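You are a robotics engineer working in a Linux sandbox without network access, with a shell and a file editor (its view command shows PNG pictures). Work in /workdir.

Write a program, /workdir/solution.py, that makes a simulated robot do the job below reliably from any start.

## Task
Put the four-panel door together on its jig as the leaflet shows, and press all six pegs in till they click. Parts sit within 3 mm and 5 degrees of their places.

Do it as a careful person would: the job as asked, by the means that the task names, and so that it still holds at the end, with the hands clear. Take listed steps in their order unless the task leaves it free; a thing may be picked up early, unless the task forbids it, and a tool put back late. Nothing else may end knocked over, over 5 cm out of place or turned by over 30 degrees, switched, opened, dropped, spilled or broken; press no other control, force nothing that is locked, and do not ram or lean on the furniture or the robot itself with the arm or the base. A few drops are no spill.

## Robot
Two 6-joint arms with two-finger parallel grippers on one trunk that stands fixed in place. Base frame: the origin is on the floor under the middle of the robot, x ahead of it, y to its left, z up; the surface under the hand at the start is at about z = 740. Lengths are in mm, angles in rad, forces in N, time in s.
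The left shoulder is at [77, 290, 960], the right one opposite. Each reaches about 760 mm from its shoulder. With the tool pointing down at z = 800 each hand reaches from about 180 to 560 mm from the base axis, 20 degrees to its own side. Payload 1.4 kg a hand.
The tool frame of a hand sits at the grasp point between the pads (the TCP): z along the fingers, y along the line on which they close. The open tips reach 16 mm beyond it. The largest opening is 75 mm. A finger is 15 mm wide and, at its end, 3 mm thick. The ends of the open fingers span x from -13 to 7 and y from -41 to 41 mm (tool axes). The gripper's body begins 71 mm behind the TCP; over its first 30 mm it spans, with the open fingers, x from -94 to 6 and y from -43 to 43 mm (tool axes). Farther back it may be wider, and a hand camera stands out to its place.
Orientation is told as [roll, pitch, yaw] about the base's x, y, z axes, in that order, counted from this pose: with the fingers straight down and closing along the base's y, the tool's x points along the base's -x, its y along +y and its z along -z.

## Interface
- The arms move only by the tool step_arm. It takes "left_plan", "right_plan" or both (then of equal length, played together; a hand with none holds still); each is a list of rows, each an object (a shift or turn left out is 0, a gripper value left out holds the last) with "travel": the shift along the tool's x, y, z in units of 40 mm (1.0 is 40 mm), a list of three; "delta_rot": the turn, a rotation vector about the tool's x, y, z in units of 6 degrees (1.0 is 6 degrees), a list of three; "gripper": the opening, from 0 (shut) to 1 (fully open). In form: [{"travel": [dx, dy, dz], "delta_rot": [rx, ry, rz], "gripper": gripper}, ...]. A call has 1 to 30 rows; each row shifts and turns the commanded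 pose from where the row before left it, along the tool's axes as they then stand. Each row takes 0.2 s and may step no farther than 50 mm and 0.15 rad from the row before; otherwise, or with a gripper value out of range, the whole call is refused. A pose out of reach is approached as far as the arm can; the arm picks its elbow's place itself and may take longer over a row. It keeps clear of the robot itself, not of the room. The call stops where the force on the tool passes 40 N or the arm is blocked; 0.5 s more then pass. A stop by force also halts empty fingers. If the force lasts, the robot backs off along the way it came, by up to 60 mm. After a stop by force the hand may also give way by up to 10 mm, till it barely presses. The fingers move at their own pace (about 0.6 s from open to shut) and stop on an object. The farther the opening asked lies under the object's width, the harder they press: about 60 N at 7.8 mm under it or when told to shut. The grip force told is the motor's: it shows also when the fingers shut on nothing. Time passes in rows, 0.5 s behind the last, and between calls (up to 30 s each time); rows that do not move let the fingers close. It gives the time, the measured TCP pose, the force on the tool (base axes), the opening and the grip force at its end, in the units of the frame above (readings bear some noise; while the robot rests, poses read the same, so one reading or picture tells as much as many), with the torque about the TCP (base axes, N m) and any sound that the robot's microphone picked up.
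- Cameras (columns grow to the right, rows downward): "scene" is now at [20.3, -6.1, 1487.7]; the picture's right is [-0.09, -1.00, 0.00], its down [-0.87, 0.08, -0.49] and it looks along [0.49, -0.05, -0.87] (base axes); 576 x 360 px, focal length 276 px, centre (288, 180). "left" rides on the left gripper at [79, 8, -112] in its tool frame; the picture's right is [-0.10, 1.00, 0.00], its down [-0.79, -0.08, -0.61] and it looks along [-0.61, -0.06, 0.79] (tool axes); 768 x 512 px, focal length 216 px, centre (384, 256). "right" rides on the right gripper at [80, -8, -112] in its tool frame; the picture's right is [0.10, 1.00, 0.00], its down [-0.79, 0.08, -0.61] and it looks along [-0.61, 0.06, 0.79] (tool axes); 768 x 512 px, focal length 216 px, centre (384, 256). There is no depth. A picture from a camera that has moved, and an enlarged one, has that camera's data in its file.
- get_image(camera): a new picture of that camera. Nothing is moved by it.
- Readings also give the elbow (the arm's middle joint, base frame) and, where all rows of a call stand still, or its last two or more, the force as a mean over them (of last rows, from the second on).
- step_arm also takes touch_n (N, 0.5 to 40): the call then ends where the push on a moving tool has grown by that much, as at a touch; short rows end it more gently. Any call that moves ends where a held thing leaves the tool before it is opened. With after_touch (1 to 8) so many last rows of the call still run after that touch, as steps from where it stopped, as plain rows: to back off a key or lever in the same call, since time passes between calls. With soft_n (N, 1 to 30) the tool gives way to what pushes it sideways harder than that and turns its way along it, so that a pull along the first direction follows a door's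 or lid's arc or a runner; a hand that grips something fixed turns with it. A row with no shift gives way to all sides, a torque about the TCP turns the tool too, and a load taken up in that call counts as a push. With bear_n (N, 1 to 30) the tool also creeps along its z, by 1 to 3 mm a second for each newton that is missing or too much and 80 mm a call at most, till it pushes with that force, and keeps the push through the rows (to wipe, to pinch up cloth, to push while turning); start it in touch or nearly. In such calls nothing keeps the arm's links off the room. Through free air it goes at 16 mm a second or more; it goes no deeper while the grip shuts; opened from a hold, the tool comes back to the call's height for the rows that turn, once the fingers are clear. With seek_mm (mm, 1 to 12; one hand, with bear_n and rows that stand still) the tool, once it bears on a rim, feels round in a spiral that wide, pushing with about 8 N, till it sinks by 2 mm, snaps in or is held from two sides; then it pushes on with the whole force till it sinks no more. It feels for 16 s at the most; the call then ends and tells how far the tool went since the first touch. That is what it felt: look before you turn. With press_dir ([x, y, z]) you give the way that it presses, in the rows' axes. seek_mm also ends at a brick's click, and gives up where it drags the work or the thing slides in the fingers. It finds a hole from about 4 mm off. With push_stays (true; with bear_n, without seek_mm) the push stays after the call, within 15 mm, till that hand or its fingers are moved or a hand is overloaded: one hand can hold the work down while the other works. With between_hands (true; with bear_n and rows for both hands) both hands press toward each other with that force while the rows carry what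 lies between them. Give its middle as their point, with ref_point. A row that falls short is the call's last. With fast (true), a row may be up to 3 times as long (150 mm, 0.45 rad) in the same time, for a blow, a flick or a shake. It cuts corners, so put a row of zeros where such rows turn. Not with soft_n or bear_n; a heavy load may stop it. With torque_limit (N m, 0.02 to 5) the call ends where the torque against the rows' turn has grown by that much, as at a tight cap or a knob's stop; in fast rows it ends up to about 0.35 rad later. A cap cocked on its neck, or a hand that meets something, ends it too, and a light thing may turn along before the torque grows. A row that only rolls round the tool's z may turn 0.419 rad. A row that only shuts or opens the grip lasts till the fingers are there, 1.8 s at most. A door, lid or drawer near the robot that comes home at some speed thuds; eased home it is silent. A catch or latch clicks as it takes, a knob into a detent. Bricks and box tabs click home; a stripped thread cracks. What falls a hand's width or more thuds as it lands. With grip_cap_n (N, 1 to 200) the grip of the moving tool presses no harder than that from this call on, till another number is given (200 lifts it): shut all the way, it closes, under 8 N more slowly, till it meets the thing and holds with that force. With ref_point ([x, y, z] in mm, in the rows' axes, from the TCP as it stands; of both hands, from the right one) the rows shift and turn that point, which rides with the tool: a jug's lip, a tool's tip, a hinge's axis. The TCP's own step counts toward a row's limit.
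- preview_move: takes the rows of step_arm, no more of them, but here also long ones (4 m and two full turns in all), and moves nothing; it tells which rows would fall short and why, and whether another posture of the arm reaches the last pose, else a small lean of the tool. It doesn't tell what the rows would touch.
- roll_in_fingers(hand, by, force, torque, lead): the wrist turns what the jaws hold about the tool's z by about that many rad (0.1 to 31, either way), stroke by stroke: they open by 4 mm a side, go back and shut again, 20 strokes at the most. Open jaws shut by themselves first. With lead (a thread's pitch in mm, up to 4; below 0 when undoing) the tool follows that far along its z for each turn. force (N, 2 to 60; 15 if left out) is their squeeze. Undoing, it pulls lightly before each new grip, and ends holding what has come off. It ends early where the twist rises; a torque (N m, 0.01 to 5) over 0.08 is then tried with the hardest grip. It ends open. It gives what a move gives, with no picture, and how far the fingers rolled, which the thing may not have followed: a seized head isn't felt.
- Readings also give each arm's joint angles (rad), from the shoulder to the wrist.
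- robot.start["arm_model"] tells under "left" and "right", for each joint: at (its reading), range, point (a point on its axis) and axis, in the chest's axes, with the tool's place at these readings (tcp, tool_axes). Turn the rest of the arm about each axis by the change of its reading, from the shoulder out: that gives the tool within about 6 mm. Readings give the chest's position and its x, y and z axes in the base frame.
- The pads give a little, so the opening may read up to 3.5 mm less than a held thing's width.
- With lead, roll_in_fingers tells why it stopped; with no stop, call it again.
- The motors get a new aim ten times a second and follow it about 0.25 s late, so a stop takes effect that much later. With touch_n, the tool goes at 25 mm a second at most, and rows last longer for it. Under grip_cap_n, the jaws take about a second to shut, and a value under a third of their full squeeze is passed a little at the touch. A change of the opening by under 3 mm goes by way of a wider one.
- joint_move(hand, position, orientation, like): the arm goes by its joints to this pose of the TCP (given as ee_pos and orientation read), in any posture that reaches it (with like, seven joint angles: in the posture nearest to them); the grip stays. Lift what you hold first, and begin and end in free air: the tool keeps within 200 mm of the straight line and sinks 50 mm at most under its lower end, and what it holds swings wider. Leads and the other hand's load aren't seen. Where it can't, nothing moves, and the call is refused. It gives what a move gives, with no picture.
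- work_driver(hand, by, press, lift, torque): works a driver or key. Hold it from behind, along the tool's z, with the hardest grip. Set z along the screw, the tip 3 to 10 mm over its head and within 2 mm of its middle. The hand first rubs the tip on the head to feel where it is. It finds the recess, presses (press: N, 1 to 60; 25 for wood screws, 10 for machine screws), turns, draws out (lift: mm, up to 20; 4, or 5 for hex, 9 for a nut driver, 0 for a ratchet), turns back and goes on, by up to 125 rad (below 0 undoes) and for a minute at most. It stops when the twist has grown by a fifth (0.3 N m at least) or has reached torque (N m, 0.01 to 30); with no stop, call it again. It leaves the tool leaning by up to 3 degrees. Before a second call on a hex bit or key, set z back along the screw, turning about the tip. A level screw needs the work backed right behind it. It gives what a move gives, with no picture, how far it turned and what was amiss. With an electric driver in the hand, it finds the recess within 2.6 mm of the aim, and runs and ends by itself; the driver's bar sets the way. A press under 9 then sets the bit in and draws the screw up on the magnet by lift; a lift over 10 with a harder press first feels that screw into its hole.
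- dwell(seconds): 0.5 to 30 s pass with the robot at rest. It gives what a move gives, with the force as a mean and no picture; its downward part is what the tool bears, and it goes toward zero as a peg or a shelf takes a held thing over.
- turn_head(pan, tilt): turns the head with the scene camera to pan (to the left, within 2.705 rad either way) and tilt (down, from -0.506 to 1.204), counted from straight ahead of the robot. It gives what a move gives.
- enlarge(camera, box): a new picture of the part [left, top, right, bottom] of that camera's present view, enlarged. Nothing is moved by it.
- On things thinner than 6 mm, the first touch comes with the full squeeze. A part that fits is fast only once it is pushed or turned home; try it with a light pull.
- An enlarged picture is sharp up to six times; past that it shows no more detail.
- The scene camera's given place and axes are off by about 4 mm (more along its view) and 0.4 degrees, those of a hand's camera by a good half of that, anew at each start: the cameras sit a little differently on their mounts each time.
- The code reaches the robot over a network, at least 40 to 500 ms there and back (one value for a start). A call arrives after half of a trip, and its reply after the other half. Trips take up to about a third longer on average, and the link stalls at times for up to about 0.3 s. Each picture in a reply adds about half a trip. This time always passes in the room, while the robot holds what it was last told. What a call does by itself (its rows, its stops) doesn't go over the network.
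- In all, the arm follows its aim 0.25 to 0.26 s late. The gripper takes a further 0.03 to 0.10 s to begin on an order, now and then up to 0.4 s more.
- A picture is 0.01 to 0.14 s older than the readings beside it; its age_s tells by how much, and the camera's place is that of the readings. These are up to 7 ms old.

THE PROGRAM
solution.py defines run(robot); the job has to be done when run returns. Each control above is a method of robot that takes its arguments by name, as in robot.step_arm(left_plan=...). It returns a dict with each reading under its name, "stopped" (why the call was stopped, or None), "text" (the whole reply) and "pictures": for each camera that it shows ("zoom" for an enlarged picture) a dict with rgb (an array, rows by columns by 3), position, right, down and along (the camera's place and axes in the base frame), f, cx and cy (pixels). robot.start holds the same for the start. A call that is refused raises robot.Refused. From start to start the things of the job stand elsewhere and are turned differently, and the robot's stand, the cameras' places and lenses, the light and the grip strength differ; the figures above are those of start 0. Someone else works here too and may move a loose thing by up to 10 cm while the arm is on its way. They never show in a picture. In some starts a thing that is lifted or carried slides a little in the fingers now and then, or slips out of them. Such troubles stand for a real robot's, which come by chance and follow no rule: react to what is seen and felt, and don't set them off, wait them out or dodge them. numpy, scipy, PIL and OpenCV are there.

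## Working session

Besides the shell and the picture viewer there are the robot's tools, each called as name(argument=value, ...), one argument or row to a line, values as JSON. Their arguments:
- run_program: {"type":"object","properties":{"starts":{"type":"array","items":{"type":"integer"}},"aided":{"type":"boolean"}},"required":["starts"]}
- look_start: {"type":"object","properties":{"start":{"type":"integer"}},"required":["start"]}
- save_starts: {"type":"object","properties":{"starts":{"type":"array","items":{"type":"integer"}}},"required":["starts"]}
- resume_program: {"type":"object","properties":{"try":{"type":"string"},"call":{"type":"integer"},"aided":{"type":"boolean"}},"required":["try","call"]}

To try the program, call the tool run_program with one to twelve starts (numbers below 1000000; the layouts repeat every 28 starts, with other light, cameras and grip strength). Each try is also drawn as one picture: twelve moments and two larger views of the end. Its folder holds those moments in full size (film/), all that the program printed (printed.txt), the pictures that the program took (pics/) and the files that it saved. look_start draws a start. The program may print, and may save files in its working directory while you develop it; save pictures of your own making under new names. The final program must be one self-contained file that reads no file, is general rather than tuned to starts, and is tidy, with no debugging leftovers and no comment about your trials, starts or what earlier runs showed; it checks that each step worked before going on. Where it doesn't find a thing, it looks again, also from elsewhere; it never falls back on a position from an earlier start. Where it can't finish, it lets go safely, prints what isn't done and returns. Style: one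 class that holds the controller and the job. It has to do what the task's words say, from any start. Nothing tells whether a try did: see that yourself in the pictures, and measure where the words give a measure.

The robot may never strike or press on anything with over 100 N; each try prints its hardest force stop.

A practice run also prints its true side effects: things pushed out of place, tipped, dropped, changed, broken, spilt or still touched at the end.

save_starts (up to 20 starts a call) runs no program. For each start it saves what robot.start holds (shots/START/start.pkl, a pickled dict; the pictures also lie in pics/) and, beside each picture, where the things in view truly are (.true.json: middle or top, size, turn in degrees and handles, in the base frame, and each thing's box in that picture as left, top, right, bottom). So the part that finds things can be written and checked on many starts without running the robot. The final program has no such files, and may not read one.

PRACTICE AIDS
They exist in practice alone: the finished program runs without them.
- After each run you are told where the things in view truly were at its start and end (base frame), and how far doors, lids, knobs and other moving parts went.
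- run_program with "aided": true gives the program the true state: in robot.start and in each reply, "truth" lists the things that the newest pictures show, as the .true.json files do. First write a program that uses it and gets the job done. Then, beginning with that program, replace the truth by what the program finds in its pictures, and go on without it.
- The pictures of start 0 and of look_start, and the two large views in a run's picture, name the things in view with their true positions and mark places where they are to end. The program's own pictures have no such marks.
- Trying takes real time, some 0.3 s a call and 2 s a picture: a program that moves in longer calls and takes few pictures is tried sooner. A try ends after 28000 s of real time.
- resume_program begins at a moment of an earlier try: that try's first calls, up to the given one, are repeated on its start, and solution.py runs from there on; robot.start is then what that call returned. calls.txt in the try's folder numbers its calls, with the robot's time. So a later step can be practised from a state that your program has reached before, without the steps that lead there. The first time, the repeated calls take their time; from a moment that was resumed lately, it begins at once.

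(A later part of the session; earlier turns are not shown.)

```bash
cd /workdir && cat src/00_head.py src/10_init.py src/20_vision.py
```

```text
"""Assemble the four-panel door on its jig and peg it.

Every part is found by fitting its edges to the pictures. The hand cameras are
located against the jig and the parts in the same way, so all moves are made in
one frame that does not depend on the arms' own readings.
"""
import itertools
from types import SimpleNamespace

import cv2
import numpy as np
from scipy.linalg import block_diag
from scipy.spatial.transform import Rotation

HANDS = ("left", "right")
TABLE_Z = 740.0
BOARD, THICK = 8.0, 17.8
DOOR_TOP = BOARD + THICK
PEG_LENGTH, PEG_RADIUS = 34.0, 4.0
RAIL_PITCH = 112.0
HOLE_INSET = 9.3
RACK_PITCH = 36.0

# The arms: shoulder offset, upper arm, forearm and its kink, wrist link, TCP from the wrist centre.
SHOULDER, UPPER_ARM, FOREARM, KINK, WRIST_LINK = 20.0, 264.0, 252.2, 0.2402, 74.0
TOOL = np.array([44.0, 0, 166.4])
DOWN = np.diag([-1.0, 1, -1, 1])
# The joints: how far they trail a command backward and forward, their least step, their play.
LAG = np.array([[-4, -15, -6, -8, -8, -7], [4, 9, 6, 8, 8, 7]]) * 1e-3
LEAST_TURN = np.array([1.5, 3, 4, 3.5, 2.5, 2.5]) * 1e-3
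BACKLASH = .002
CRUISE_Z = 840.0
LEVER = np.array([1, 1, 1, 150, 150, 150])

# How far a thing's pose is doubted, in its own axes.
RESTING = np.array([1, 1, 0, 0, 0, .015])
TOUCHED = np.array([4, 4, 0, 0, 0, .08])
HELD = np.array([2, 1.5, 1, .01, .02, .02])

# Materials: log(R/G), log(B/G) and log(G), in light that shows the gripper neutral.
TABLE, MAT, WOOD, ORANGE, FENCE, RACK, PEG, METAL, HOLE, GRIPPER = range(10)
COLOUR = np.array([[-.09, -.15, 0], [.18, -.19, -.75], [.18, -.30, 0], [.33, -.78, -.15],
                   [.19, -.36, -.25], [.17, -.33, -.65], [.40, -.28, -.95], [.08, -.04, -1.0],
                   [.20, -.35, -.8], [0, 0, -1.05]])
SPREAD = np.array([[.05, .06], [.05, .06], [.06, .10], [.08, .18], [.06, .10], [.08, .13],
                   [.13, .13], [.10, .10], [.20, .25], [.05, .06]])


def pose(xyz=(0, 0, 0), turn=(0, 0, 0)):
    """A 4x4 pose from a position and a rotation vector."""
    T = np.eye(4)
    T[:3, :3] = Rotation.from_rotvec(np.array(turn, float)).as_matrix()
    T[:3, 3] = xyz
    return T


def flat(x, y, z=0.0, yaw=0.0):
    return pose((x, y, z), (0, 0, yaw))


def inv(T):
    return np.linalg.inv(T)


def apply(T, points):
    return np.asarray(points, float) @ T[:3, :3].T + T[:3, 3]


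def yaw_of(T):
    return np.arctan2(T[1, 0] - T[0, 1], T[0, 0] + T[1, 1])


def wrap(angle):
    return (angle + np.pi) % (2 * np.pi) - np.pi


def unit(v):
    return v / (np.linalg.norm(v, axis=-1, keepdims=True) + 1e-12)


def twist(A, B):
    """Shift and rotation vector that lead from pose A to pose B, in base axes."""
    return np.r_[B[:3, 3] - A[:3, 3], Rotation.from_matrix(B[:3, :3] @ A[:3, :3].T).as_rotvec()]


def moved(T, change):
    """Pose T shifted and turned about its own origin, in base axes."""
    out = pose(T[:3, 3] + change[:3], change[3:] if len(change) > 3 else (0, 0, 0))
    out[:3, :3] = out[:3, :3] @ T[:3, :3]
    return out


def thing(kind, T, doubt=None, rides=False):
    return SimpleNamespace(kind=kind, pose=T, doubt=doubt, rides=rides, found=0, shown=0)


def block(material, lower, z0, z1, upper=None):
    """A solid between two rectangles (x0, x1, y0, y1) at heights z0 and z1."""
    corners = [(r[i], r[j], z) for r, z in ((lower, z0), (upper or lower, z1))
               for i, j in ((0, 2), (1, 2), (1, 3), (0, 3))]
    return material, np.array(corners, float)


def centred(a, b):
    return -a / 2, a / 2, -b / 2, b / 2


def shape(blocks, holes=()):
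    """Face planes and edge samples of a thing made of blocks, with round holes on top."""
    faces = ((0, 3, 2, 1), (4, 5, 6, 7), (0, 1, 5, 4), (1, 2, 6, 5), (2, 3, 7, 6), (3, 0, 4, 7))
    planes, edges = [], []
    for _, c in blocks:
        normals = [unit(np.cross(c[f[2]] - c[f[0]], c[f[3]] - c[f[1]])) for f in faces]
        planes.append([np.r_[n, -n @ c[list(f)].mean(0)] for n, f in zip(normals, faces)])
        for (f, n), (g, m) in itertools.combinations(zip(faces, normals), 2):
            ends = sorted(set(f) & set(g))
            if len(ends) == 2:
                a, b = c[ends]
                length = np.linalg.norm(b - a)
                count = int(length / min(1.5 + length / 60, 5))
                edges += [np.r_[a + (b - a) * (k + .5) / count, unit(b - a), n, m] for k in range(count)]
    ring = np.linspace(0, 2 * np.pi, 14, endpoint=False)
    rims = [(x + r * np.cos(a), y + r * np.sin(a), z, -np.sin(a), np.cos(a), 0)
            for x, y, z, r in holes for a in ring]
    return SimpleNamespace(planes=np.array(planes), materials=np.array([m for m, _ in blocks]),
                           edges=np.array(edges), rims=np.array(rims).reshape(-1, 6),
                           corners=np.vstack([c for _, c in blocks]))


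def stile_holes(x, z):
    return [(x, k * RAIL_PITCH, z, 4.05) for k in (-1, 0, 1)]


# Parts lie with x pointing the way they are slid in; a one-sided rail has its groove at +y.
# The jig's origin is on the table, under the middle of the fixed stile's grooved face.
SHAPES = {
    "jig": shape([block(MAT, (-174, 54.5, -150, 150), 0, BOARD),
                  block(WOOD, (0, 34.1, -129, 129), BOARD, DOOR_TOP),
                  block(FENCE, (34.1, 52.5, -134.7, 134.7), BOARD, DOOR_TOP + .3),
                  block(METAL, (23.8, 51, 48.5, 63.5), DOOR_TOP + .3, 31.8),
                  block(METAL, (23.8, 51, -63.5, -48.5), DOOR_TOP + .3, 31.8)],
                 stile_holes(HOLE_INSET, DOOR_TOP)),
    "rack": shape([block(RACK, centred(227.6, 27.7), 0, 15.2)]),
    "stile": shape([block(WOOD, centred(34.1, 258), 0, THICK)], stile_holes(17 - HOLE_INSET, THICK)),
    "rail": shape([block(WOOD, centred(109.2, 33.7), 0, THICK), block(WOOD, centred(153.4, 21.8), 6.6, 11.3)],
                  [(x, 0, 11.3, 4.4) for x in (-65, 65)]),
    "muntin": shape([block(WOOD, centred(21.7, 77), 0, THICK), block(WOOD, centred(9.3, 88.2), 6.6, 11.3)]),
    "panel": shape([block(ORANGE, centred(54.7, 88.5), 6.8, 11.2),
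                    block(ORANGE, centred(41, 75), 11.2, THICK, centred(27, 60)),
                    block(ORANGE, centred(27, 60), 0, 6.8, centred(41, 75))]),
    "peg": shape([block(PEG, centred(6.4, 6.4), 0, PEG_LENGTH)]),
    "finger": shape([block(GRIPPER, (-32, 8, -1, 9), -10, 18, (-6, 8, -1, 4)),
                     block(GRIPPER, (-70, 13, 2, 27), -62, -10, (-32, 8, -1, 9)),
                     block(GRIPPER, (-70, 13, 2, 27), -100, -62)]),
    "palm": shape([block(GRIPPER, (-94, 8, -48, 48), -220, -60)]),
}
class DoorAssembly:
    """Controller and job."""

    def __init__(self, robot):
        self.robot = robot
        self.things = []
        self.arms = {}
        for name in HANDS:
            model = robot.start["arm_model"][name]
            self.arms[name] = SimpleNamespace(
                name=name, side=1 if name == "right" else -1, limits=np.delete(model["range"], 2, 0),
                base=np.r_[model["point"][0][:2], 0] + robot.start["chest position"], read=None,
                lag=LAG.copy(), way=np.zeros(6, int), slack=np.zeros(6),
                looks=[], travelled=0.0, held=None, grasp=None)
        self.note(robot.start)
        self.gains = {name: self.colour_cast(p["rgb"]) for name, p in robot.start["pictures"].items()}
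        for arm in self.arms.values():
            arm.command = arm.read.copy()
            arm.mount = inv(arm.read) @ self.camera_pose(robot.start["pictures"][arm.name])

    def note(self, reply):
        """Take over the readings of a reply."""
        for name, arm in self.arms.items():
            read = pose(reply[name + "_ee_pos"])
            read[:3, :3] = Rotation.from_euler("xyz", reply[name + "_orientation"]).as_matrix() @ DOWN[:3, :3]
            q = self.joints(arm, read)[0]
            if arm.read is not None:
                arm.travelled += np.linalg.norm(twist(arm.read, read) * LEVER)
                arm.slack = np.clip(arm.slack + (q - arm.q) / BACKLASH, -1, 1)
            arm.read, arm.q = read, q
            arm.width = reply[name + "_gripper_width"]
            arm.force = np.array(reply[name + "_wrist_force"])
        return reply

    # ---------------------------------------------------------------- fitting pictures

    @staticmethod
    def camera_pose(picture):
        T = np.eye(4)
        T[:3, :3] = Rotation.from_matrix(
            np.stack([picture[k] for k in ("right", "down", "along")], 1)).as_matrix()
        T[:3, 3] = picture["position"]
        return T

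    @staticmethod
    def project(picture, camera, points):
        p = (np.asarray(points, float) - camera[:3, 3]) @ camera[:3, :3]
        return p[..., :2] / np.maximum(p[..., 2:], 1) * picture["f"] + (picture["cx"], picture["cy"])

    @staticmethod
    def rays(picture, camera, pixels):
        d = (np.asarray(pixels, float) - (picture["cx"], picture["cy"])) / picture["f"]
        return np.concatenate([d, np.ones_like(d[..., :1])], -1) @ camera[:3, :3].T

    @staticmethod
    def sample(image, pixels):
        """Image values at pixel positions of any array shape."""
        at = (np.asarray(pixels) - .5).astype(np.float32).reshape(-1, 2)
        grid = np.resize(at, (len(at) // 1024 + 1, 1024, 2))
        out = cv2.remap(image, grid, None, cv2.INTER_LINEAR, borderMode=cv2.BORDER_REPLICATE)
        return out.reshape(-1, *image.shape[2:])[:len(at)].reshape(*np.shape(pixels)[:-1], *image.shape[2:])

    @staticmethod
    def chroma(rgb):
        log = np.log(np.maximum(rgb, 0) + 2)
        return np.stack([log[..., 0] - log[..., 1], log[..., 2] - log[..., 1], log[..., 1]], -1)

    @staticmethod
    def mismatch(colour, material):
        """Squared distance of a chroma from a material's."""
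        return (((colour[..., :2] - COLOUR[material, :2]) / SPREAD[material]) ** 2).sum(-1)

    def colour_cast(self, rgb):
        """Channel gains that bring the table, the largest greenish area, to its own colour."""
        colour = self.chroma(cv2.blur(rgb, (5, 5)).astype(np.float32))[::3, ::3].reshape(-1, 3)
        colour = colour[(colour[:, 2] > 4.0) & (colour[:, 2] < 5.45)]
        green = colour[(colour[:, 0] + .6 * colour[:, 1] < -.09) & (colour[:, 0] < .06)]
        a, b = np.median(green[:, :2], 0) - COLOUR[TABLE, :2] if len(green) > 100 else (0, 0)
        return np.exp([-a, 0, -b]).astype(np.float32)

    @staticmethod
    def cast(origin, directions, things):
        """Depth, material, face normal and owner of what each ray meets first."""
        with np.errstate(divide="ignore", invalid="ignore"):
            depth = np.where(directions[:, 2] < 0, (TABLE_Z - origin[2]) / directions[:, 2], 1e5)
            material, owner = np.full(len(depth), TABLE), np.full(len(depth), -1)
            normal = np.tile([0., 0, 1], (len(depth), 1))
            along = unit(directions)
            for index, thing in enumerate(things):
                form = SHAPES[thing.kind]
                corners = apply(thing.pose, form.corners) - origin
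                middle = corners.mean(0)
                size = ((corners - middle) ** 2).sum(1).max()
                near = np.flatnonzero(middle @ middle - (along @ middle) ** 2 < size)
                for plane, stuff in zip(form.planes @ inv(thing.pose), form.materials):
                    rate = directions[near] @ plane[:, :3].T
                    t = -(plane[:, :3] @ origin + plane[:, 3]) / rate
                    entries = np.where(rate < 0, t, -np.inf)
                    enter, leave = entries.max(1), np.where(rate >= 0, t, np.inf).min(1)
                    hit = (enter < leave) & (enter > 0) & (enter < depth[near])
                    at = near[hit]
                    depth[at], material[at], owner[at] = enter[hit], stuff, index
                    normal[at] = unit(plane[entries[hit].argmax(1), :3])
        return depth, material, normal, owner

    @staticmethod
    def peg_outline(peg, eye):
        """Points and directions along both sides of a peg and round its visible ends."""
        axis = peg.pose[:3, 2]
        side = unit(np.cross(axis, peg.pose[:3, 3] - eye))
        away = np.cross(side, axis)
        rows = [np.r_[peg.pose[:3, 3] + axis * h + side * s * PEG_RADIUS, axis * s]
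                for h in np.arange(3, PEG_LENGTH - 2, 1.0) for s in (-1, 1)]
        for height, sign in ((0, -1), (PEG_LENGTH, 1)):
            for a in np.linspace(-.7, .7, 7):
                rim = sign * (away * np.cos(a) + side * np.sin(a)) * (PEG_RADIUS - 1)
                rows.append(np.r_[peg.pose[:3, 3] + axis * height + rim, unit(np.cross(rim, axis)) * -sign])
        return np.array(rows)

    def expected_edges(self, picture, camera, things, tracked):
        """The edge points of the tracked things that should show, and what lies on either side."""
        eye, rows = camera[:3, 3], []
        for index, thing in enumerate(things):
            if not any(thing is t for t in tracked):
                continue
            form, R = SHAPES[thing.kind], thing.pose[:3, :3]
            if thing.kind == "peg":
                outline = self.peg_outline(thing, eye)
                rows.append(np.c_[outline, np.tile([index, PEG], (len(outline), 1))])
                continue
            view = apply(inv(thing.pose), eye) - form.edges[:, :3]
            facing = ((view * form.edges[:, 6:9]).sum(1) > 0) | ((view * form.edges[:, 9:]).sum(1) > 0)
            for part, inner in ((form.edges[facing], -1), (form.rims, HOLE)):
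                rows.append(np.c_[apply(thing.pose, part[:, :3]), part[:, 3:6] @ R.T,
                                  np.tile([index, inner], (len(part), 1))])
        rows = np.vstack(rows)
        pixel = self.project(picture, camera, rows[:, :3])
        depth = (rows[:, :3] - eye) @ camera[:3, 2]
        size = np.array(picture["rgb"].shape[1::-1])
        keep = (depth > 30) & (pixel > 5).all(1) & (pixel < size - 5).all(1)
        rows, pixel, depth = rows[keep], pixel[keep], depth[keep]
        point, owner, inner = rows[:, :3], rows[:, 6].astype(int), rows[:, 7].astype(int)
        along = self.project(picture, camera, point + .1 * rows[:, 3:6]) - pixel
        across = unit(along)[:, ::-1] * (1, -1)
        step = (.5 * picture["f"] / depth)[:, None] * across
        hits = [self.cast(eye, self.rays(picture, camera, pixel + s * step), things) for s in (-1, 1)]
        (d0, m0, n0, o0), (d1, m1, n1, o1) = hits
        own0, own1 = (o0 == owner) & (abs(d0 - depth) < 4), (o1 == owner) & (abs(d1 - depth) < 4)
        shows = (own0 | own1) & (np.minimum(d0, d1) > depth - 3)
        shows = np.where(inner == PEG, np.minimum(d0, d1) > depth - 4.5, shows)
        m0, m1 = np.where(inner == PEG, PEG, m0), np.where(inner == HOLE, HOLE, m1)
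        m0, m1 = np.where(inner == HOLE, WOOD, m0), np.where((inner == HOLE) & ~own0, WOOD, m1)
        slope = n1[:, 2] - n0[:, 2]
        keep = shows & (m0 != GRIPPER) & (m1 != GRIPPER) & ((m0 != m1) | (abs(slope) > .5))
        keep &= (np.linalg.norm(along, axis=1) * depth / picture["f"] > .03) & (np.maximum(d0, d1) < 3e3)
        keep &= (m0 != m1) | (m0 == WOOD) | (m0 == ORANGE) | (m0 == RACK)
        step_up = COLOUR[m1, 2] - COLOUR[m0, 2] + .45 * slope
        return SimpleNamespace(point=point[keep], pixel=pixel[keep], across=across[keep], owner=owner[keep],
                               before=m0[keep], after=m1[keep], step=step_up[keep])

    def match_edges(self, picture, edges, reach):
        """Offset of each expected edge along its normal, and the trust in it."""
        pitch = max(1.0, reach / 10)
        image = cv2.GaussianBlur(picture["image"], (0, 0), .7 * pitch)
        offsets = np.arange(-round(reach / pitch) - 4, round(reach / pitch) + 5) * pitch
        line = edges.pixel[:, None] + offsets[None, :, None] * edges.across[:, None]
        aside = edges.across[:, None, ::-1] * (1, -1) * 1.3 * pitch
        profile = sum(self.sample(image, line + k * aside) for k in (-1, 0, 1)) / 3
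        opponent = profile @ np.array([[.33, 2.5, 0], [.34, -2.5, -1.5], [.33, 0, 1.5]], np.float32)
        slope = np.linalg.norm(opponent[:, 4:-2] - opponent[:, 2:-4], axis=-1)
        left, peak, right = slope[:, :-2], slope[:, 1:-1], slope[:, 2:]
        before = self.chroma(profile[:, :-8] + profile[:, 1:-7] + profile[:, 2:-6])
        after = self.chroma(profile[:, 6:-2] + profile[:, 7:-1] + profile[:, 8:])
        crease = (edges.before == edges.after)[:, None]
        rise = after[..., 2] - before[..., 2]
        cost = self.mismatch(before, edges.before[:, None]) + self.mismatch(after, edges.after[:, None])
        cost += ((rise - edges.step[:, None]) / .35) ** 2
        cost += 20 * (crease & (rise * np.sign(edges.step[:, None]) < .07))
        contrast = peak / (profile[:, 4:-4].mean(-1) + 15)
        score = 2 * np.log(contrast + 1e-3) - cost / 2 - 1.5 * (offsets[4:-4] / reach) ** 2
        score[(peak < left) | (peak < right)] = -1e3
        best = np.arange(len(score)), score.argmax(1)
        bend = np.minimum(left[best] + right[best] - 2 * peak[best], -1e-3)
        offset = offsets[4:-4][best[1]] + pitch * np.clip((left[best] - right[best]) / (2 * bend), -.5, .5)
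        trust = np.clip(contrast[best] / .15 - .25, 0, 1) * np.clip((16 - cost[best]) / 8, 0, 1)
        return offset, trust * (score[best] > -100) * np.where(crease[:, 0], .5, 1)

    def likeness(self, picture, blur):
        """One map for each material: how much each pixel looks like it."""
        colour = self.chroma(cv2.GaussianBlur(picture["image"], (0, 0), 1.0))
        maps = np.stack([np.exp(-self.mismatch(colour, m) / 2 - ((colour[..., 2] - 4.9 - COLOUR[m, 2]) / .45) ** 2 / 2)
                         / SPREAD[m].prod() for m in range(len(COLOUR))], -1)
        maps[..., HOLE] = 0
        maps[..., WOOD] += maps[..., FENCE]
        maps[..., FENCE] = 0
        maps /= maps.sum(-1, keepdims=True) + .5
        maps[..., FENCE] = maps[..., WOOD]
        return cv2.GaussianBlur(maps.astype(np.float32), (0, 0), blur)

    def aim_roughly(self, picture, camera, things, tracked, pivot, span):
        """Turn the camera about the pivot, up to span rad, till the outlines fall into place."""
        edges = self.expected_edges(picture, camera, things, tracked)
        pick = np.flatnonzero((edges.before != edges.after) & (edges.after != HOLE))
        if len(pick) < 20:
            return camera
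        pick = pick[::len(pick) // 300 + 1]
        point, across = edges.point[pick], edges.across[pick]
        for width, blur in ((span, 2.5), (span / 4, 1.5)):
            maps = self.likeness(picture, blur)
            height, length = maps.shape[:2]
            steps = np.linspace(-width, width, 15)
            turns = np.array(list(itertools.product(steps, steps, steps[1::2])))
            local = np.einsum("kji,nj->kni", Rotation.from_rotvec(turns).as_matrix(), point - pivot) + pivot
            pixel, score = self.project(picture, camera, local), 0
            for side, own, other in ((-1, edges.before, edges.after), (1, edges.after, edges.before)):
                at = np.clip(pixel + side * 1.6 * blur * across, 0, (length - 1, height - 1)).astype(int)
                score += (maps[at[..., 1], at[..., 0], own[pick]] - maps[at[..., 1], at[..., 0], other[pick]]).mean(1)
            best = turns[np.argmax(score - .03 * ((turns / span) ** 2).sum(1))]
            camera = pose(pivot, best) @ pose(-pivot) @ camera
        return camera

    def fit(self, pictures, camera, doubt, things, tracked, reaches=(12, 6, 3, 2)):
        """Refine the camera and the tracked things; each gets the share of its edges that was found.

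        doubt is a square root of the camera's covariance (mm and rad, base axes). A thing's own doubt
        is in its own axes, or None where it is known. Things that ride on the hand follow the camera.
        """
        free = [t for t in tracked if t.doubt is not None]
        scale = block_diag(doubt, *[np.diag(t.doubt) for t in free])
        total, H = np.zeros(len(scale)), np.eye(len(scale))
        for reach in reaches:
            found = []
            for picture in pictures:
                edges = self.expected_edges(picture, camera, things, tracked)
                if len(edges.point):
                    span = reach * max(1, picture.get("zoom", 1) ** .7)
                    offset, edges.trust = self.match_edges(picture, edges, span)
                    edges.target = (edges.pixel * edges.across).sum(1) + offset
                    edges.local = np.array([apply(inv(t.pose), edges.point) for t in things])[
                        edges.owner, np.arange(len(offset))]
                    edges.picture, edges.noise = picture, span / reach * .5
                    found.append(edges)
            if not found:
                break
            for tight in (.7, .5, .35, .3):
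                H, g = np.eye(len(scale)), -total
                for edges in found:
                    J, edges.error = self.edge_errors(edges, camera, things, free)
                    weight = edges.trust / (1 + (edges.error / (2 * edges.noise * reach * tight)) ** 2) ** 2
                    J = J @ scale
                    H += J.T @ (J * weight[:, None]) / (2 * edges.noise) ** 2
                    g -= J.T @ (weight * edges.error) / (2 * edges.noise) ** 2
                step = np.linalg.solve(H, g)
                total, change = total + step, scale @ step
                shift = moved(camera, change[:6]) @ inv(camera)
                camera = shift @ camera
                for k, thing in enumerate(free, 1):
                    thing.pose = thing.pose @ pose(change[6 * k:6 * k + 3], change[6 * k + 3:6 * k + 6])
                for thing in things:
                    if thing.rides:
                        thing.pose = shift @ thing.pose
        spread = np.sqrt(np.diag(scale @ np.linalg.solve(H, scale.T)))
        for k, thing in enumerate(free, 1):
            thing.spread = spread[6 * k:6 * k + 6]
        for index, thing in enumerate(things):
            good = [((abs(e.error) < 2.5 * e.noise) & (e.trust > .2))[(e.owner == index) & (e.before != e.after)]
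                    for e in found]
            thing.shown, thing.found = sum(len(k) for k in good), sum(int(k.sum()) for k in good)
        return SimpleNamespace(camera=camera, spread=spread[:6], edges=found)

    def edge_errors(self, edges, camera, things, free):
        """Distances of the model's edge points from the picture's edges, and their derivatives."""
        poses = np.array([t.pose for t in things])[edges.owner]
        arm = np.einsum("nij,nj->ni", poses[:, :3, :3], edges.local) + poses[:, :3, 3] - camera[:3, 3]
        p = arm @ camera[:3, :3]
        lateral = (edges.across * p[:, :2]).sum(1) / p[:, 2]
        picture = edges.picture
        error = lateral * picture["f"] + edges.across @ (picture["cx"], picture["cy"]) - edges.target
        pull = (np.c_[edges.across, -lateral] * picture["f"] / p[:, 2:]) @ camera[:3, :3].T
        J = np.zeros((len(arm), 6 + 6 * len(free)))
        still = ~np.array([t.rides for t in things])[edges.owner]
        J[:, :6] = -np.c_[pull, np.cross(arm, pull)] * still[:, None]
        for k, thing in enumerate(free, 1):
            own = edges.owner == next(i for i, t in enumerate(things) if t is thing)
            push = pull[own] @ thing.pose[:3, :3]
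            J[own, 6 * k:6 * k + 6] = np.c_[push, np.cross(edges.local[own], push)]
        return J, error
```

```bash
cd /workdir && cat src/30_kin.py src/40_motion.py src/50_look.py
```

```text
    # ---------------------------------------------------------------- arm geometry

    @staticmethod
    def forward(arm, q):
        """TCP pose at joint angles q."""
        s = arm.side
        steps = (pose(arm.base, (0, 0, s * q[0])), pose((SHOULDER, 0, 0), (0, q[1], 0)),
                 pose((0, 0, UPPER_ARM), (0, q[2] - KINK, 0)), pose((0, 0, FOREARM), (0, q[3] + KINK, 0)),
                 pose((0, 0, WRIST_LINK), (s * (q[4] - np.pi / 2), 0, 0)), pose(turn=(0, 0, s * q[5])), pose(TOOL))
        return np.linalg.multi_dot(steps)

    @staticmethod
    def joints(arm, T):
        """Joint angles for TCP poses, and how far (rad) they stay from the arm's limits."""
        s = arm.side
        wrist = T[..., :3, 3] - T[..., :3, :3] @ TOOL - arm.base
        azimuth = np.arctan2(wrist[..., 1], wrist[..., 0])
        c, n = np.cos(azimuth)[..., None], np.sin(azimuth)[..., None]
        ahead, aside, above = c * T[..., 0, :3] + n * T[..., 1, :3], c * T[..., 1, :3] - n * T[..., 0, :3], T[..., 2, :3]
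        lean = np.arctan2(ahead[..., 2], above[..., 2]) % (2 * np.pi)
        across = np.cos(lean)[..., None] * ahead - np.sin(lean)[..., None] * above
        out = np.hypot(wrist[..., 0], wrist[..., 1]) - SHOULDER - WRIST_LINK * np.sin(lean)
        up = wrist[..., 2] - WRIST_LINK * np.cos(lean)
        span = np.hypot(out, up)
        bend = np.arccos(np.clip((span ** 2 - UPPER_ARM ** 2 - FOREARM ** 2) / (2 * UPPER_ARM * FOREARM), -1, 1))
        lift = np.arctan2(out, up) - np.arctan2(FOREARM * np.sin(bend), UPPER_ARM + FOREARM * np.cos(bend))
        q = np.stack([s * azimuth, lift, bend + KINK, lean - lift - bend - KINK,
                      np.arccos(np.clip(s * aside[..., 2], -1, 1)), s * np.arctan2(-across[..., 1], across[..., 0])], -1)
        room = np.minimum(q - arm.limits[:, 0], arm.limits[:, 1] - q).min(-1)
        return q, np.minimum(room, (UPPER_ARM + FOREARM - span) / 150)

    def error_basis(self, arm, read, travelled):
        """How the offsets of the tool, the joints and the base show at the TCP."""
        q = self.joints(arm, read)[0]
        here = self.forward(arm, q)
        J = np.array([twist(here, self.forward(arm, q + d)) for d in np.eye(6) * 1e-4]).T * 1e4
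        R = read[:3, :3]
        basis = np.c_[block_diag(4 * R, .06 * R), .01 * J, .01 * J[:, 1:4] * np.sin(np.cumsum(q[1:4])),
                      .002 * J * np.clip(arm.slack + (q - arm.q) / BACKLASH, -1, 1), np.diag([4, 4, 1.5, .003, .003, .006])]
        return SimpleNamespace(q=q, basis=basis, local=.003 * J, travelled=travelled)

    def hand_error(self, arm, read):
        """Mean and covariance of the twist from a read pose to the true one, learnt from the looks."""
        looks = arm.looks[-30:]
        ahead = np.linalg.norm(twist(arm.read, read) * LEVER)
        points = looks + [self.error_basis(arm, read, arm.travelled + ahead)]
        basis, local = np.vstack([p.basis for p in points]), np.vstack([p.local for p in points])
        q, way = np.array([p.q for p in points]), np.array([p.travelled for p in points])
        alike = np.exp(-((q[:, None] - q) ** 2).sum(-1) / (2 * .5 ** 2))
        recent = np.exp(-abs(way[:, None] - way) / 200)
        K = basis @ basis.T + local @ local.T * np.kron(alike, np.ones((6, 6)))
        K += np.kron(recent + .003 * np.eye(len(points)), np.diag([1, 1, .7, .004, .004, .004]) ** 2)
        if not looks:
            return np.zeros(6), K
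        gain = np.linalg.solve(K[:-6, :-6], K[:-6, -6:]).T
        return gain @ np.concatenate([p.error for p in looks]), K[-6:, -6:] - gain @ K[:-6, -6:]

    def tool(self, arm):
        """Where the TCP truly is."""
        return moved(arm.read, self.hand_error(arm, arm.read)[0])

    def aim(self, arm, goal):
        """The pose to be read when the TCP is truly at the goal."""
        read = goal
        for _ in range(3):
            read = moved(goal, -self.hand_error(arm, read)[0])
        return read

    # ---------------------------------------------------------------- moving

    def play(self, arm, poses, grip=None, **options):
        """Send commanded poses, a row each. Returns the reply of the last call."""
        rows, last = [], arm.command
        for T in poses:
            start, change = last, twist(last, T)
            count = int(max(np.linalg.norm(change[:3]) / 48, np.linalg.norm(change[3:]) / .145)) + 1
            for k in range(1, count + 1):
                step, last = inv(last) @ moved(start, change * k / count), moved(start, change * k / count)
                rows.append({"travel": (step[:3, 3] / 40).tolist(),
                             "delta_rot": (Rotation.from_matrix(step[:3, :3]).as_rotvec(degrees=True) / 6).tolist()})
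        if grip is not None:
            rows[0]["gripper"] = float(np.clip(grip / 75, 0, 1))
        for k in range(0, len(rows), 30):
            reply = self.note(self.robot.step_arm(**{arm.name + "_plan": rows[k:k + 30]}, **options))
            if reply["stopped"]:
                arm.command = arm.read.copy()
                return reply
        arm.command = last
        return reply

    def follow(self, arm, path, free=True, **options):
        """Lead the joints along a path, ahead of their friction. In free air their lag is learnt."""
        rest, poses, joint = arm.q, [], np.arange(6)
        for q in path:
            turns = abs(q - rest) > LEAST_TURN
            arm.way, rest = np.where(turns, q > rest, arm.way), np.where(turns, q, rest)
            poses.append(self.forward(arm, q + arm.lag[arm.way, joint]))
        far = abs(rest - arm.q) > .01
        reply = self.play(arm, poses, **options)
        if free and not reply["stopped"]:
            arm.lag[arm.way, joint] += .4 * far * (path[-1] - arm.q)
            arm.lag = np.clip(arm.lag, LAG - .018, LAG + .018)
        return reply

    def line(self, arm, start, end, stride):
        """Joint angles along the straight line between two read poses, easing in at the end."""
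        change = twist(start, end)
        length = np.linalg.norm(change * LEVER * (1, 1, 1, 2, 2, 2))
        shares = np.linspace(0, 1, int(length / stride) + 2)[1:]
        if length * shares[0] > 8:
            shares = np.insert(shares, -1, 1 - 3 / length)
        return [self.joints(arm, moved(start, change * share))[0] for share in shares]

    def glide(self, arm, *goals, stride=20, **options):
        """Move in straight lines through true poses."""
        stops = [arm.read] + [self.aim(arm, goal) for goal in goals]
        return self.follow(arm, [q for a, b in zip(stops, stops[1:]) for q in self.line(arm, a, b, stride)], **options)

    def settle(self, arm, goal, within=1.0, tries=4):
        """Nudge the TCP till it rests at a true pose. Returns how far off it stays."""
        target = self.aim(arm, goal)
        for _ in range(tries):
            if np.linalg.norm(twist(arm.read, target) * LEVER) < within:
                break
            self.play(arm, [moved(arm.command, twist(arm.read, target))])
        return np.linalg.norm(twist(arm.read, target) * LEVER)

    def raised(self, arm, T, z=CRUISE_Z):
        """The pose lifted to a height, drawn toward the arm's base where it would be out of reach."""
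        T = moved(T, [0, 0, max(z - T[2, 3], 0)])
        inward = unit((arm.base - T[:3, 3]) * (1, 1, 0))
        options = [moved(T, inward * d) for d in range(0, 90, 6)]
        return max(options, key=lambda option: min(self.joints(arm, option)[1], .06))

    def travel(self, arm, goal, grip=None):
        """Go to a true pose over everything that lies on the table."""
        target = self.aim(arm, goal)
        up, over = self.raised(arm, arm.read), self.raised(arm, target)
        a, b = self.joints(arm, up)[0], self.joints(arm, over)[0]
        count = int(max(abs(b - a) / (.07, .08, .1, .1, .1, .13))) + 1
        swing = [self.forward(arm, a + (b - a) * k / count) for k in range(1, count + 1)]
        path = (self.line(arm, arm.read, up, 25) + [self.joints(arm, self.raised(arm, T))[0] for T in swing]
                + self.line(arm, over, target, 20))
        return self.follow(arm, path, grip=grip)

    def set_grip(self, arm, width, **options):
        return self.play(arm, [arm.command], grip=width, **options)

    def park(self, arm):
        self.travel(arm, pose((190, -arm.side * 520, 1000)) @ DOWN)

    # ---------------------------------------------------------------- looking

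    def picture(self, name, whole=None, camera=None, around=None, zoom=1):
        """A new picture, or an enlarged one of the part of a whole picture around a point."""
        if whole is None:
            picture = dict(self.robot.get_image(camera=name)["pictures"][name])
        else:
            size = np.array(whole["rgb"].shape[1::-1])
            corner = np.clip(self.project(whole, camera, around) - size / zoom / 2, 0, size - size / zoom)
            reply = self.robot.enlarge(camera=name, box=np.r_[corner, corner + size / zoom].tolist())
            picture = dict(reply["pictures"]["zoom"], zoom=zoom)
        picture["image"] = picture["rgb"].astype(np.float32) * self.gains[name]
        return picture

    def eye_from_fingertips(self, arm):
        """Where the hand's camera sits on the tool, by how it sees the open fingertips; None if unclear."""
        picture = self.picture(arm.name, self.robot.start["pictures"][arm.name], arm.mount, (6, 0, 10), 4)
        ys, zs = np.arange(-9, 9, .15), np.arange(7, 24, .15)
        A, b = np.zeros((3, 3)), np.zeros(3)
        for side in (-1, 1):
            tip = np.array([6.2, side * (arm.width / 2 + 1.65), 15.3])
            grid = np.stack(np.broadcast_arrays(tip[0], tip[1] + ys[None], zs[:, None]), -1)
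            patch = self.sample(picture["image"], self.project(picture, arm.mount, grid))
            patch = cv2.GaussianBlur(patch, (0, 0), 1.5).mean(-1)
            ground, finger = np.median(patch[-20:]), np.percentile(patch[:20], 20)
            labels = cv2.connectedComponents((patch < (ground + finger) / 2).astype(np.uint8))[1]
            if finger > .8 * ground or not labels[0].any():
                return None
            rows, columns = np.nonzero(labels == np.bincount(labels[0][labels[0] > 0]).argmax())
            end = rows > rows.max() - 12
            if not 120 < end.sum() < 360 or rows.max() > len(zs) - 20:
                return None
            ray = unit((tip[0], tip[1] + ys[columns[end]].mean(), zs[np.sort(rows)[-8]]) - arm.mount[:3, 3])
            A += np.eye(3) - np.outer(ray, ray)
            b += tip - ray * (ray @ tip)
        eye = np.linalg.solve(A, b)
        return eye if np.linalg.norm(eye - arm.mount[:3, 3]) < 8 else None

    def calibrate(self, arm):
        """Place the hand's camera, from two views of the fingertips that agree."""
        eyes = []
        for k in range(8):
            self.travel(arm, pose((200 + 30 * (k % 2), -arm.side * (300 + 25 * k), 980)) @ DOWN, grip=75)
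            eye = self.eye_from_fingertips(arm)
            if eye is not None:
                alike = [other for other in eyes if np.linalg.norm(other - eye) < .8]
                eyes.append(eye)
                if alike:
                    eyes = [eye, alike[0]]
                    break
        self.trace("eyes", k, np.array(eyes).reshape(-1, 3) - arm.mount[:3, 3])
        if eyes:
            arm.mount[:3, 3] = np.median(eyes, 0)
        self.park(arm)

    @staticmethod
    def hand(arm, tool, rides=True):
        """The fingers and the gripper's body, which hide part of every view."""
        jaw = pose((0, arm.width / 2, 0))
        return [thing("finger", tool @ jaw, rides=rides), thing("palm", tool, rides=rides),
                thing("finger", tool @ np.diag([1.0, -1, 1, 1]) @ jaw, rides=rides)]

    def look(self, arm, targets=(), around=None, zoom=3, learn=True):
        """Locate the hand, what it holds and the things near it. Returns the TCP's pose, or None."""
        error, covariance = self.hand_error(arm, arm.read)
        tool = moved(arm.read, error)
        lever = np.eye(6)
        lever[:3, 3:] = np.cross(tool[:3, :3] @ arm.mount[:3, 3], np.eye(3))
        doubt = lever @ np.linalg.cholesky(covariance + np.diag([1, 1, 1, .004, .004, .004]) ** 2)
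        if arm.held:
            arm.held.pose = tool @ arm.grasp
        pictures = [self.picture(arm.name)]
        if around is not None:
            pictures.append(self.picture(arm.name, pictures[0], tool @ arm.mount, around, zoom))
        near = [t for t in self.things if np.linalg.norm(t.pose[:2, 3] - tool[:2, 3]) < (420 if t.doubt is None else 300)]
        before = [(t.pose, t.doubt) for t in near]
        rough = np.sqrt(covariance.diagonal()[3:].max())
        for span in (0, .05) if rough < .015 else (.14 if rough > .03 else .05,):
            camera = tool @ arm.mount
            for t, (T, own) in zip(near, before):
                t.pose, t.doubt = T, HELD if t.rides else TOUCHED if any(t is k for k in targets) else own
            scene = near + self.hand(arm, tool)
            if span:
                camera = self.aim_roughly(pictures[0], camera, scene, [t for t in near if not t.rides], tool[:3, 3], span)
                for t in scene:
                    t.pose = camera @ inv(tool @ arm.mount) @ t.pose if t.rides else t.pose
            result = self.fit(pictures, camera, doubt, scene, near, (12, 6, 3, 2) if span or targets else (7, 4, 2))
            sure = [t for t in near if self.seen(t) and not t.rides]
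            worked = sum(t.found for t in sure) > max(40, .35 * sum(t.shown for t in near if not t.rides))
            if worked:
                break
        self.trace("look", arm, pictures, result, near, worked, twist(tool, result.camera @ inv(arm.mount)))
        for t, (T, own) in zip(near, before):
            wanted = t.rides or any(t is k for k in targets) or np.linalg.norm(T[:2, 3] - tool[:2, 3]) < 170
            t.pose, t.doubt = t.pose if worked and wanted and self.seen(t) else T, own
        if not worked:
            return None
        tool = result.camera @ inv(arm.mount)
        if arm.held and self.seen(arm.held):
            arm.grasp = inv(tool) @ arm.held.pose
        if learn:
            arm.looks.append(self.error_basis(arm, arm.read, arm.travelled))
            arm.looks[-1].error = twist(arm.read, tool)
        return tool

    @staticmethod
    def seen(t):
        """Whether the last fit found a thing where it was looked for."""
        return t.found >= 10 and t.found > .5 * t.shown
```

```bash
cd /workdir && cat exp/dev.py exp/e7.py build.py tools.py vt.py plot.py
```

```text
import pickle,os,time,sys,json
np.set_printoptions(precision=1,suppress=True,linewidth=200)
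class Proxy:
    def __init__(s,r,n=0): s._r=r; s.n=n; s.start=r.start; s.Refused=r.Refused; s.t=0
    def __getattr__(s,k):
        f=getattr(s._r,k)
        def g(**kw):
            s.n+=1; r=f(**kw)
            if r.get("time_s"): s.t=r["time_s"]
            if r.get("stopped"): LOG("STOPPED",r["stopped"])
            i=r["text"].find("sound")
            if i>=0: LOG("SOUND",r["text"][max(i-20,0):i+120].replace("\n"," | "))
            s.last=r
            return r
        return g
C=None
def LOG(*a):
    with open("log.txt","a") as f: print(f"[{C.robot.n if C else 0}]",*a,file=f)
def P6(T,ref=None):
    if ref is not None: T=inv(ref)@T
    e=Rotation.from_matrix(T[:3,:3]).as_euler("xyz",degrees=True)
    return "(%.1f %.1f %.1f | %.1f %.1f %.1f)"%(*T[:3,3],*e)
def draw(p,res,s=1):
    im=np.clip(255*(p['rgb'][:,:,::-1]/255.)**.8,0,255).astype(np.uint8)
    im=cv2.resize(im,None,fx=s,fy=s,interpolation=cv2.INTER_CUBIC)
    for e in res.edges:
        if e.picture is p:
            for u,tr,er in zip(e.pixel,e.trust,e.error):
                c=(0,255,0) if tr>.2 and abs(er)<2.5*e.noise else (0,0,255) if tr>.2 else (255,128,0)
                cv2.circle(im,(int(u[0]*s*16-8),int(u[1]*s*16-8)),12,c,-1,cv2.LINE_AA,4)
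    return im
def trace(self,what,*a):
    if what=="look":
        arm,pics,res,near,worked,d=a
        LOG("look",arm.name,"ok" if worked else "FAIL",d[:3],np.degrees(d[3:])," ".join(f"{t.kind[:2]}{'*' if t.rides else ''}:{t.found}/{t.shown}" for t in near if t.shown>9 and (t.kind!='peg' or t.rides)))
        for k,p in enumerate(pics): cv2.imwrite(f"v{self.robot.n:04d}_{k}.jpg",draw(p,res),[1,85])
    else: LOG(what,*a)
DoorAssembly.trace=trace
_play=DoorAssembly.play
def play(self,arm,poses,grip=None,**o):
    r=_play(self,arm,poses,grip,**o)
    with open("joints.txt","a") as f: print(self.robot.n,arm.side,int(bool(r["stopped"])),*np.r_[self.joints(arm,arm.command)[0],arm.q,arm.force,r[arm.name+"_moment"],np.delete(r[arm.name+"_joint angles"],2)].round(5).tolist(),file=f)
    return r
DoorAssembly.play=play
def checkpoint(c,name):
    r=c.robot; st={k:v for k,v in c.__dict__.items() if k!="robot"}
    pickle.dump((r.n,r.start,st),open(f"cp_{name}.pkl","wb")); LOG("checkpoint",name,"t=%.0f"%r.t)
def begin(robot,resume=None):
    global C
    if resume and robot.start["time_s"]>1:
        n,start,st=pickle.load(open(resume,"rb")); c=DoorAssembly.__new__(DoorAssembly); c.__dict__.update(st)
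        c.robot=Proxy(robot,n); c.robot.start=start; C=c; return c,True
    C=c=DoorAssembly(Proxy(robot)); return c,False
def true_world(c):
    s=int(os.getcwd().split("start")[-1].split("_")[0])%28; T={}
    for cam in ('scene','left','right'):
        for t in json.load(open(f'/workdir/shots/{s}/pics/000_{cam}.true.json'))['things']: T[(t['name'],tuple(t['centre']))]=t
    tr=list(T.values()); pg=min([t for t in tr if 'peg' in t['name']],key=lambda t:t['centre'][0])['centre']
    c.jig=thing('jig',flat(pg[0]+151,pg[1]+194,740)); c.things=[c.jig,thing('rack',flat(pg[0]+90,pg[1],740),RESTING)]
    c.things+=[thing('peg',flat(pg[0]+36*k,pg[1],744),RESTING*(1,1,0,0,0,0)) for k in range(6)]
    for t in tr:
        kind={'end rail':'rail','lock rail':'rail','short muntin':'muntin','raised panel':'panel','loose door stile':'stile'}.get(t['name'])
        if kind:
            o=thing(kind,flat(*t['centre'][:2],740,np.radians(t['yaw'])+(-np.pi/2 if kind=='rail' else np.pi/2)),RESTING); o.name=t['name']; c.things.append(o)
def grasp_at(x,y,yaw,tilt,clear=3):
    z=clear+16*np.cos(tilt)+max(6.5*np.sin(tilt),-5*np.sin(tilt))
    return flat(x,y,z,yaw)@pose(turn=(0,-tilt,0))@DOWN
def run(robot):
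    c,res=begin(robot,"/workdir/runs/017_start0/cp_a.pkl"); a=c.arms["left"]
    if not res:
        true_world(c)
        for b in c.arms.values(): c.calibrate(b)
        part=next(t for t in c.things if getattr(t,"name","")=="lock rail")
        if np.cos(yaw_of(part.pose))<0: part.pose=part.pose@flat(0,0,0,np.pi)
        g=grasp_at(-8,0,0,.4,4)
        c.travel(a,moved(part.pose@g,[0,0,70]),grip=55); c.look(a,[part])
        c.glide(a,moved(part.pose@g,[0,0,22])); c.look(a,[part]); 
        c.glide(a,part.pose@g,stride=10); LOG("settle",c.settle(a,part.pose@g,1.5,3)); 
        c.set_grip(a,0,grip_cap_n=20); LOG("width",a.width,a.force); T=c.look(a,[part]); LOG("part",P6(part.pose),"tool",P6(T@inv(g),part.pose))
        a.held=part; part.rides=True; a.grasp=inv(T)@part.pose
        c.travel(a,c.jig.pose@flat(-105,0,35)@inv(a.grasp)); c.look(a)
        checkpoint(c,"a")
    J=c.jig.pose; part=a.held
    goal=lambda x,y,yaw,z=-2: J@flat(x,y,BOARD+z,np.radians(yaw))@flat(-76.7,0)@inv(a.grasp)
    def st(tag,look=True,learn=False):
        if look: c.look(a,learn=learn)
        LOG(tag,"in jig",P6(part.pose,J),"tip",apply(inv(J)@part.pose,[76.7,0,9]),"read",P6(c.tool(a)@a.grasp,J),a.width,((c.joints(a,a.command)[0]-a.q)*1000).round().tolist())
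    for k,cap in enumerate((20,20,20,4,4,4)):
        LOG("=== cap",cap)
        c.glide(a,goal(-22,3,8,7),grip_cap_n=cap); st("hover",learn=True)
        c.glide(a,goal(-17,3,8,-5),stride=5,free=False); st("down")
        c.glide(a,goal(8,3,8),stride=4,free=False); st("corner in")
        c.glide(a,goal(8,-6,8),goal(12,-5,2),goal(18,-3,0),goal(27,0,0),stride=3,free=False); st("home")
        c.glide(a,goal(15,0,0,0),goal(-15,0,0,0),stride=6,free=False)
import sys,glob
s="".join(open(f).read()+("\n\n" if '00_' in f else "") for f in sorted(glob.glob('src/[0-8]*.py')))
tail=open('exp/dev.py').read()+open(sys.argv[1]).read() if len(sys.argv)>1 else open('src/90_run.py').read()
open('solution.py','w').write(s.rstrip('\n')+"\n\n\n"+tail)
compile(open('solution.py').read(),'solution.py','exec')
import numpy as np, cv2, json, glob, os
def montage(paths, cols, out, scale=1.0, labels=None):
    ims=[cv2.imread(p) if isinstance(p,str) else p for p in paths]
    ims=[cv2.resize(i,None,fx=scale,fy=scale,interpolation=cv2.INTER_AREA if scale<1 else cv2.INTER_CUBIC) for i in ims]
    h=max(i.shape[0] for i in ims); w=max(i.shape[1] for i in ims)
    rows=(len(ims)+cols-1)//cols
    M=np.zeros((rows*h,cols*w,3),np.uint8)
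    for k,i in enumerate(ims):
        r,c=divmod(k,cols); M[r*h:r*h+i.shape[0],c*w:c*w+i.shape[1]]=i
        if labels: cv2.putText(M,str(labels[k]),(c*w+4,r*h+16),0,0.55,(0,255,255),2)
    cv2.imwrite(out,M)
def load(path):
    p=json.load(open(path[:-4]+'.json')); p={k:(np.array(v) if isinstance(v,list) else v) for k,v in p.items()}
    p['rgb']=cv2.imread(path)[:,:,::-1].copy(); return p
def proj(p,X):
    d=np.asarray(X,float)-p["position"]; z=d@p["along"]
    return np.stack([p["cx"]+p["f"]*(d@p["right"])/z,p["cy"]+p["f"]*(d@p["down"])/z],-1)
def back(p,u,z):
    u=np.asarray(u,float)
    d=p['along']+((u[...,0:1]-p['cx'])*p['right']+(u[...,1:2]-p['cy'])*p['down'])/p['f']
    return p['position']+d*((z-p['position'][2])/d[...,2:3])
def ortho(p,z,x0,x1,y0,y1,s=4,grid=10,gain=1.5):
    ys=np.arange(y1,y0,-1/s); xs=np.arange(x1,x0,-1/s)
    X,Y=np.meshgrid(xs,ys,indexing='ij'); u=proj(p,np.stack([X,Y,np.full_like(X,z)],-1)).astype(np.float32)-0.5
    im=cv2.remap(p['rgb'][:,:,::-1].copy(),u[...,0],u[...,1],cv2.INTER_CUBIC)
    im=np.clip(im*gain,0,255).astype(np.uint8)
    for x in range(int(np.ceil(x0/grid))*grid,int(x1),grid):
        r=int(round((x1-x)*s)); cv2.putText(im,str(x),(0,r),0,.35,(0,255,255),1)
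        for y in range(int(np.ceil(y0/grid))*grid,int(y1),grid):
            c=int(round((y1-y)*s)); cv2.circle(im,(c,r),1,(255,255,0),-1)
    for y in range(int(np.ceil(y0/grid))*grid,int(y1),grid*2):
        c=int(round((y1-y)*s)); cv2.putText(im,str(y),(c-8,10),0,.35,(0,255,255),1)
    return im
import pickle
from exp_base import rpy
def camT(p):
    T=np.eye(4); T[:3,:3]=np.stack([p['right'],p['down'],p['along']],1); T[:3,3]=p['position']; return T
def mount(start,h):
    d=pickle.load(open(f'shots/{start}/start.pkl','rb')); T=np.eye(4); T[:3,:3]=rpy(d[h+'_orientation']); T[:3,3]=d[h+'_ee_pos']
    return np.linalg.inv(T)@camT(d['pictures'][h])
# offline vision harness
from tools import *
import importlib, types, time
def make(frags=('20_vision','30_kin'),head=None):
    src=(head or open('src/00_head.py').read())+"\nclass V:\n"+"".join(open(f'src/{f}.py').read() for f in frags)
    m=types.ModuleType('m'); exec(compile(src,'vsrc','exec'),m.__dict__); return m
m=make(); V=m.V(); globals().update({k:v for k,v in m.__dict__.items() if not k.startswith('__') and k!='V'})
def thing(kind,T,doubt=None,rides=False): return SimpleNamespace(kind=kind,pose=T,doubt=None if doubt is None else np.array(doubt,float),rides=rides)
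LOOSE=[1,1,0,0,0,.02]
def truth(start):
    T={}
    for c in ('scene','left','right'):
        for t in json.load(open(f'shots/{start%28}/pics/000_{c}.true.json'))['things']: T[(t['name'],tuple(t['centre']))]=t
    return list(T.values())
def world(start,JX=60):
    tr=truth(start); out=[]
    pg=min([t for t in tr if 'peg' in t['name']],key=lambda t:t['centre'][0])['centre']
    jx,jy=pg[0]+91+JX,pg[1]+194
    out.append(thing('jig',flat(jx,jy,740)))
    out.append(thing('rack',flat(pg[0]+90,pg[1],740),LOOSE))
    for k in range(6): out.append(thing('peg',flat(pg[0]+36*k,pg[1],744),[1,1,0,0,0,0]))
    for t in tr:
        kind={'end rail':'rail','lock rail':'rail','short muntin':'muntin','raised panel':'panel','loose door stile':'stile'}.get(t['name'])
        if kind:
            yaw=np.radians(t['yaw'])+(-np.pi/2 if kind=='rail' else np.pi/2)
            o=thing(kind,flat(*t['centre'][:2],740,yaw),LOOSE); o.name=t['name']; out.append(o)
    return out
def gripper(T,w):
    return [thing('finger',T@pose((0,w/2,0)),rides=True),thing('finger',T@np.diag([1,-1,1,1.])@pose((0,w/2,0)),rides=True),thing('palm',T.copy(),rides=True)]
def prep(p,gain=None):
    p['image']=p['rgb'].astype(np.float32)*(V.colour_cast(p['rgb']) if gain is None else gain); return p
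def draw(p,res,s=2):
    im=cv2.resize(p['rgb'][:,:,::-1],None,fx=s,fy=s,interpolation=cv2.INTER_CUBIC)
    for e in res.edges:
        if e.picture is p:
            for u,tr,er in zip(e.pixel,e.trust,e.error):
                c=(0,255,0) if tr>.2 and abs(er)<2.5*e.noise else (0,0,255) if tr>.2 else (255,128,0)
                cv2.circle(im,(int(u[0]*s*16-8),int(u[1]*s*16-8)),16,c,-1,cv2.LINE_AA,4)
    return im
def mkarm(h,start=0):
    am=pickle.load(open(f'shots/{start%28}/start.pkl','rb'))['arm_model'][h]
    return SimpleNamespace(side=-1 if h=='left' else 1,base=np.array([60,300 if h=='left' else -300,960.]),limits=np.delete(np.array(am['range']),2,0),at=np.delete(am['at'],2),tcp=am['tcp'])
import numpy as np, cv2
def scatter(sets,xr,yr,title='',size=(300,260),line=False):
    im=np.full((size[1],size[0],3),255,np.uint8)
    f=lambda x,y:(int((x-xr[0])/(xr[1]-xr[0])*size[0]),int((yr[1]-y)/(yr[1]-yr[0])*size[1]))
    for r,ax in((xr,0),(yr,1)):
        st=10**np.floor(np.log10((r[1]-r[0])/2.5))
        for v in np.arange(np.ceil(r[0]/st),r[1]/st)*st:
            p,q=(f(v,yr[0]),f(v,yr[1])) if ax==0 else (f(xr[0],v),f(xr[1],v))
            cv2.line(im,p,q,(120,)*3 if abs(v)<1e-9 else (225,)*3,1)
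    cols=[(255,0,0),(0,0,255),(0,160,0),(0,160,200),(160,0,160),(0,0,0)]
    for k,(x,y) in enumerate(sets):
        P=[f(a,b) for a,b in zip(x,y)]
        for p in P: cv2.circle(im,p,2,cols[k%6],-1)
        if line: cv2.polylines(im,[np.array(P,np.int32)],False,cols[k%6])
    cv2.putText(im,title,(4,12),0,.45,(0,0,0),1); cv2.rectangle(im,(0,0),(size[0]-1,size[1]-1),(0,0,0))
    return im
```

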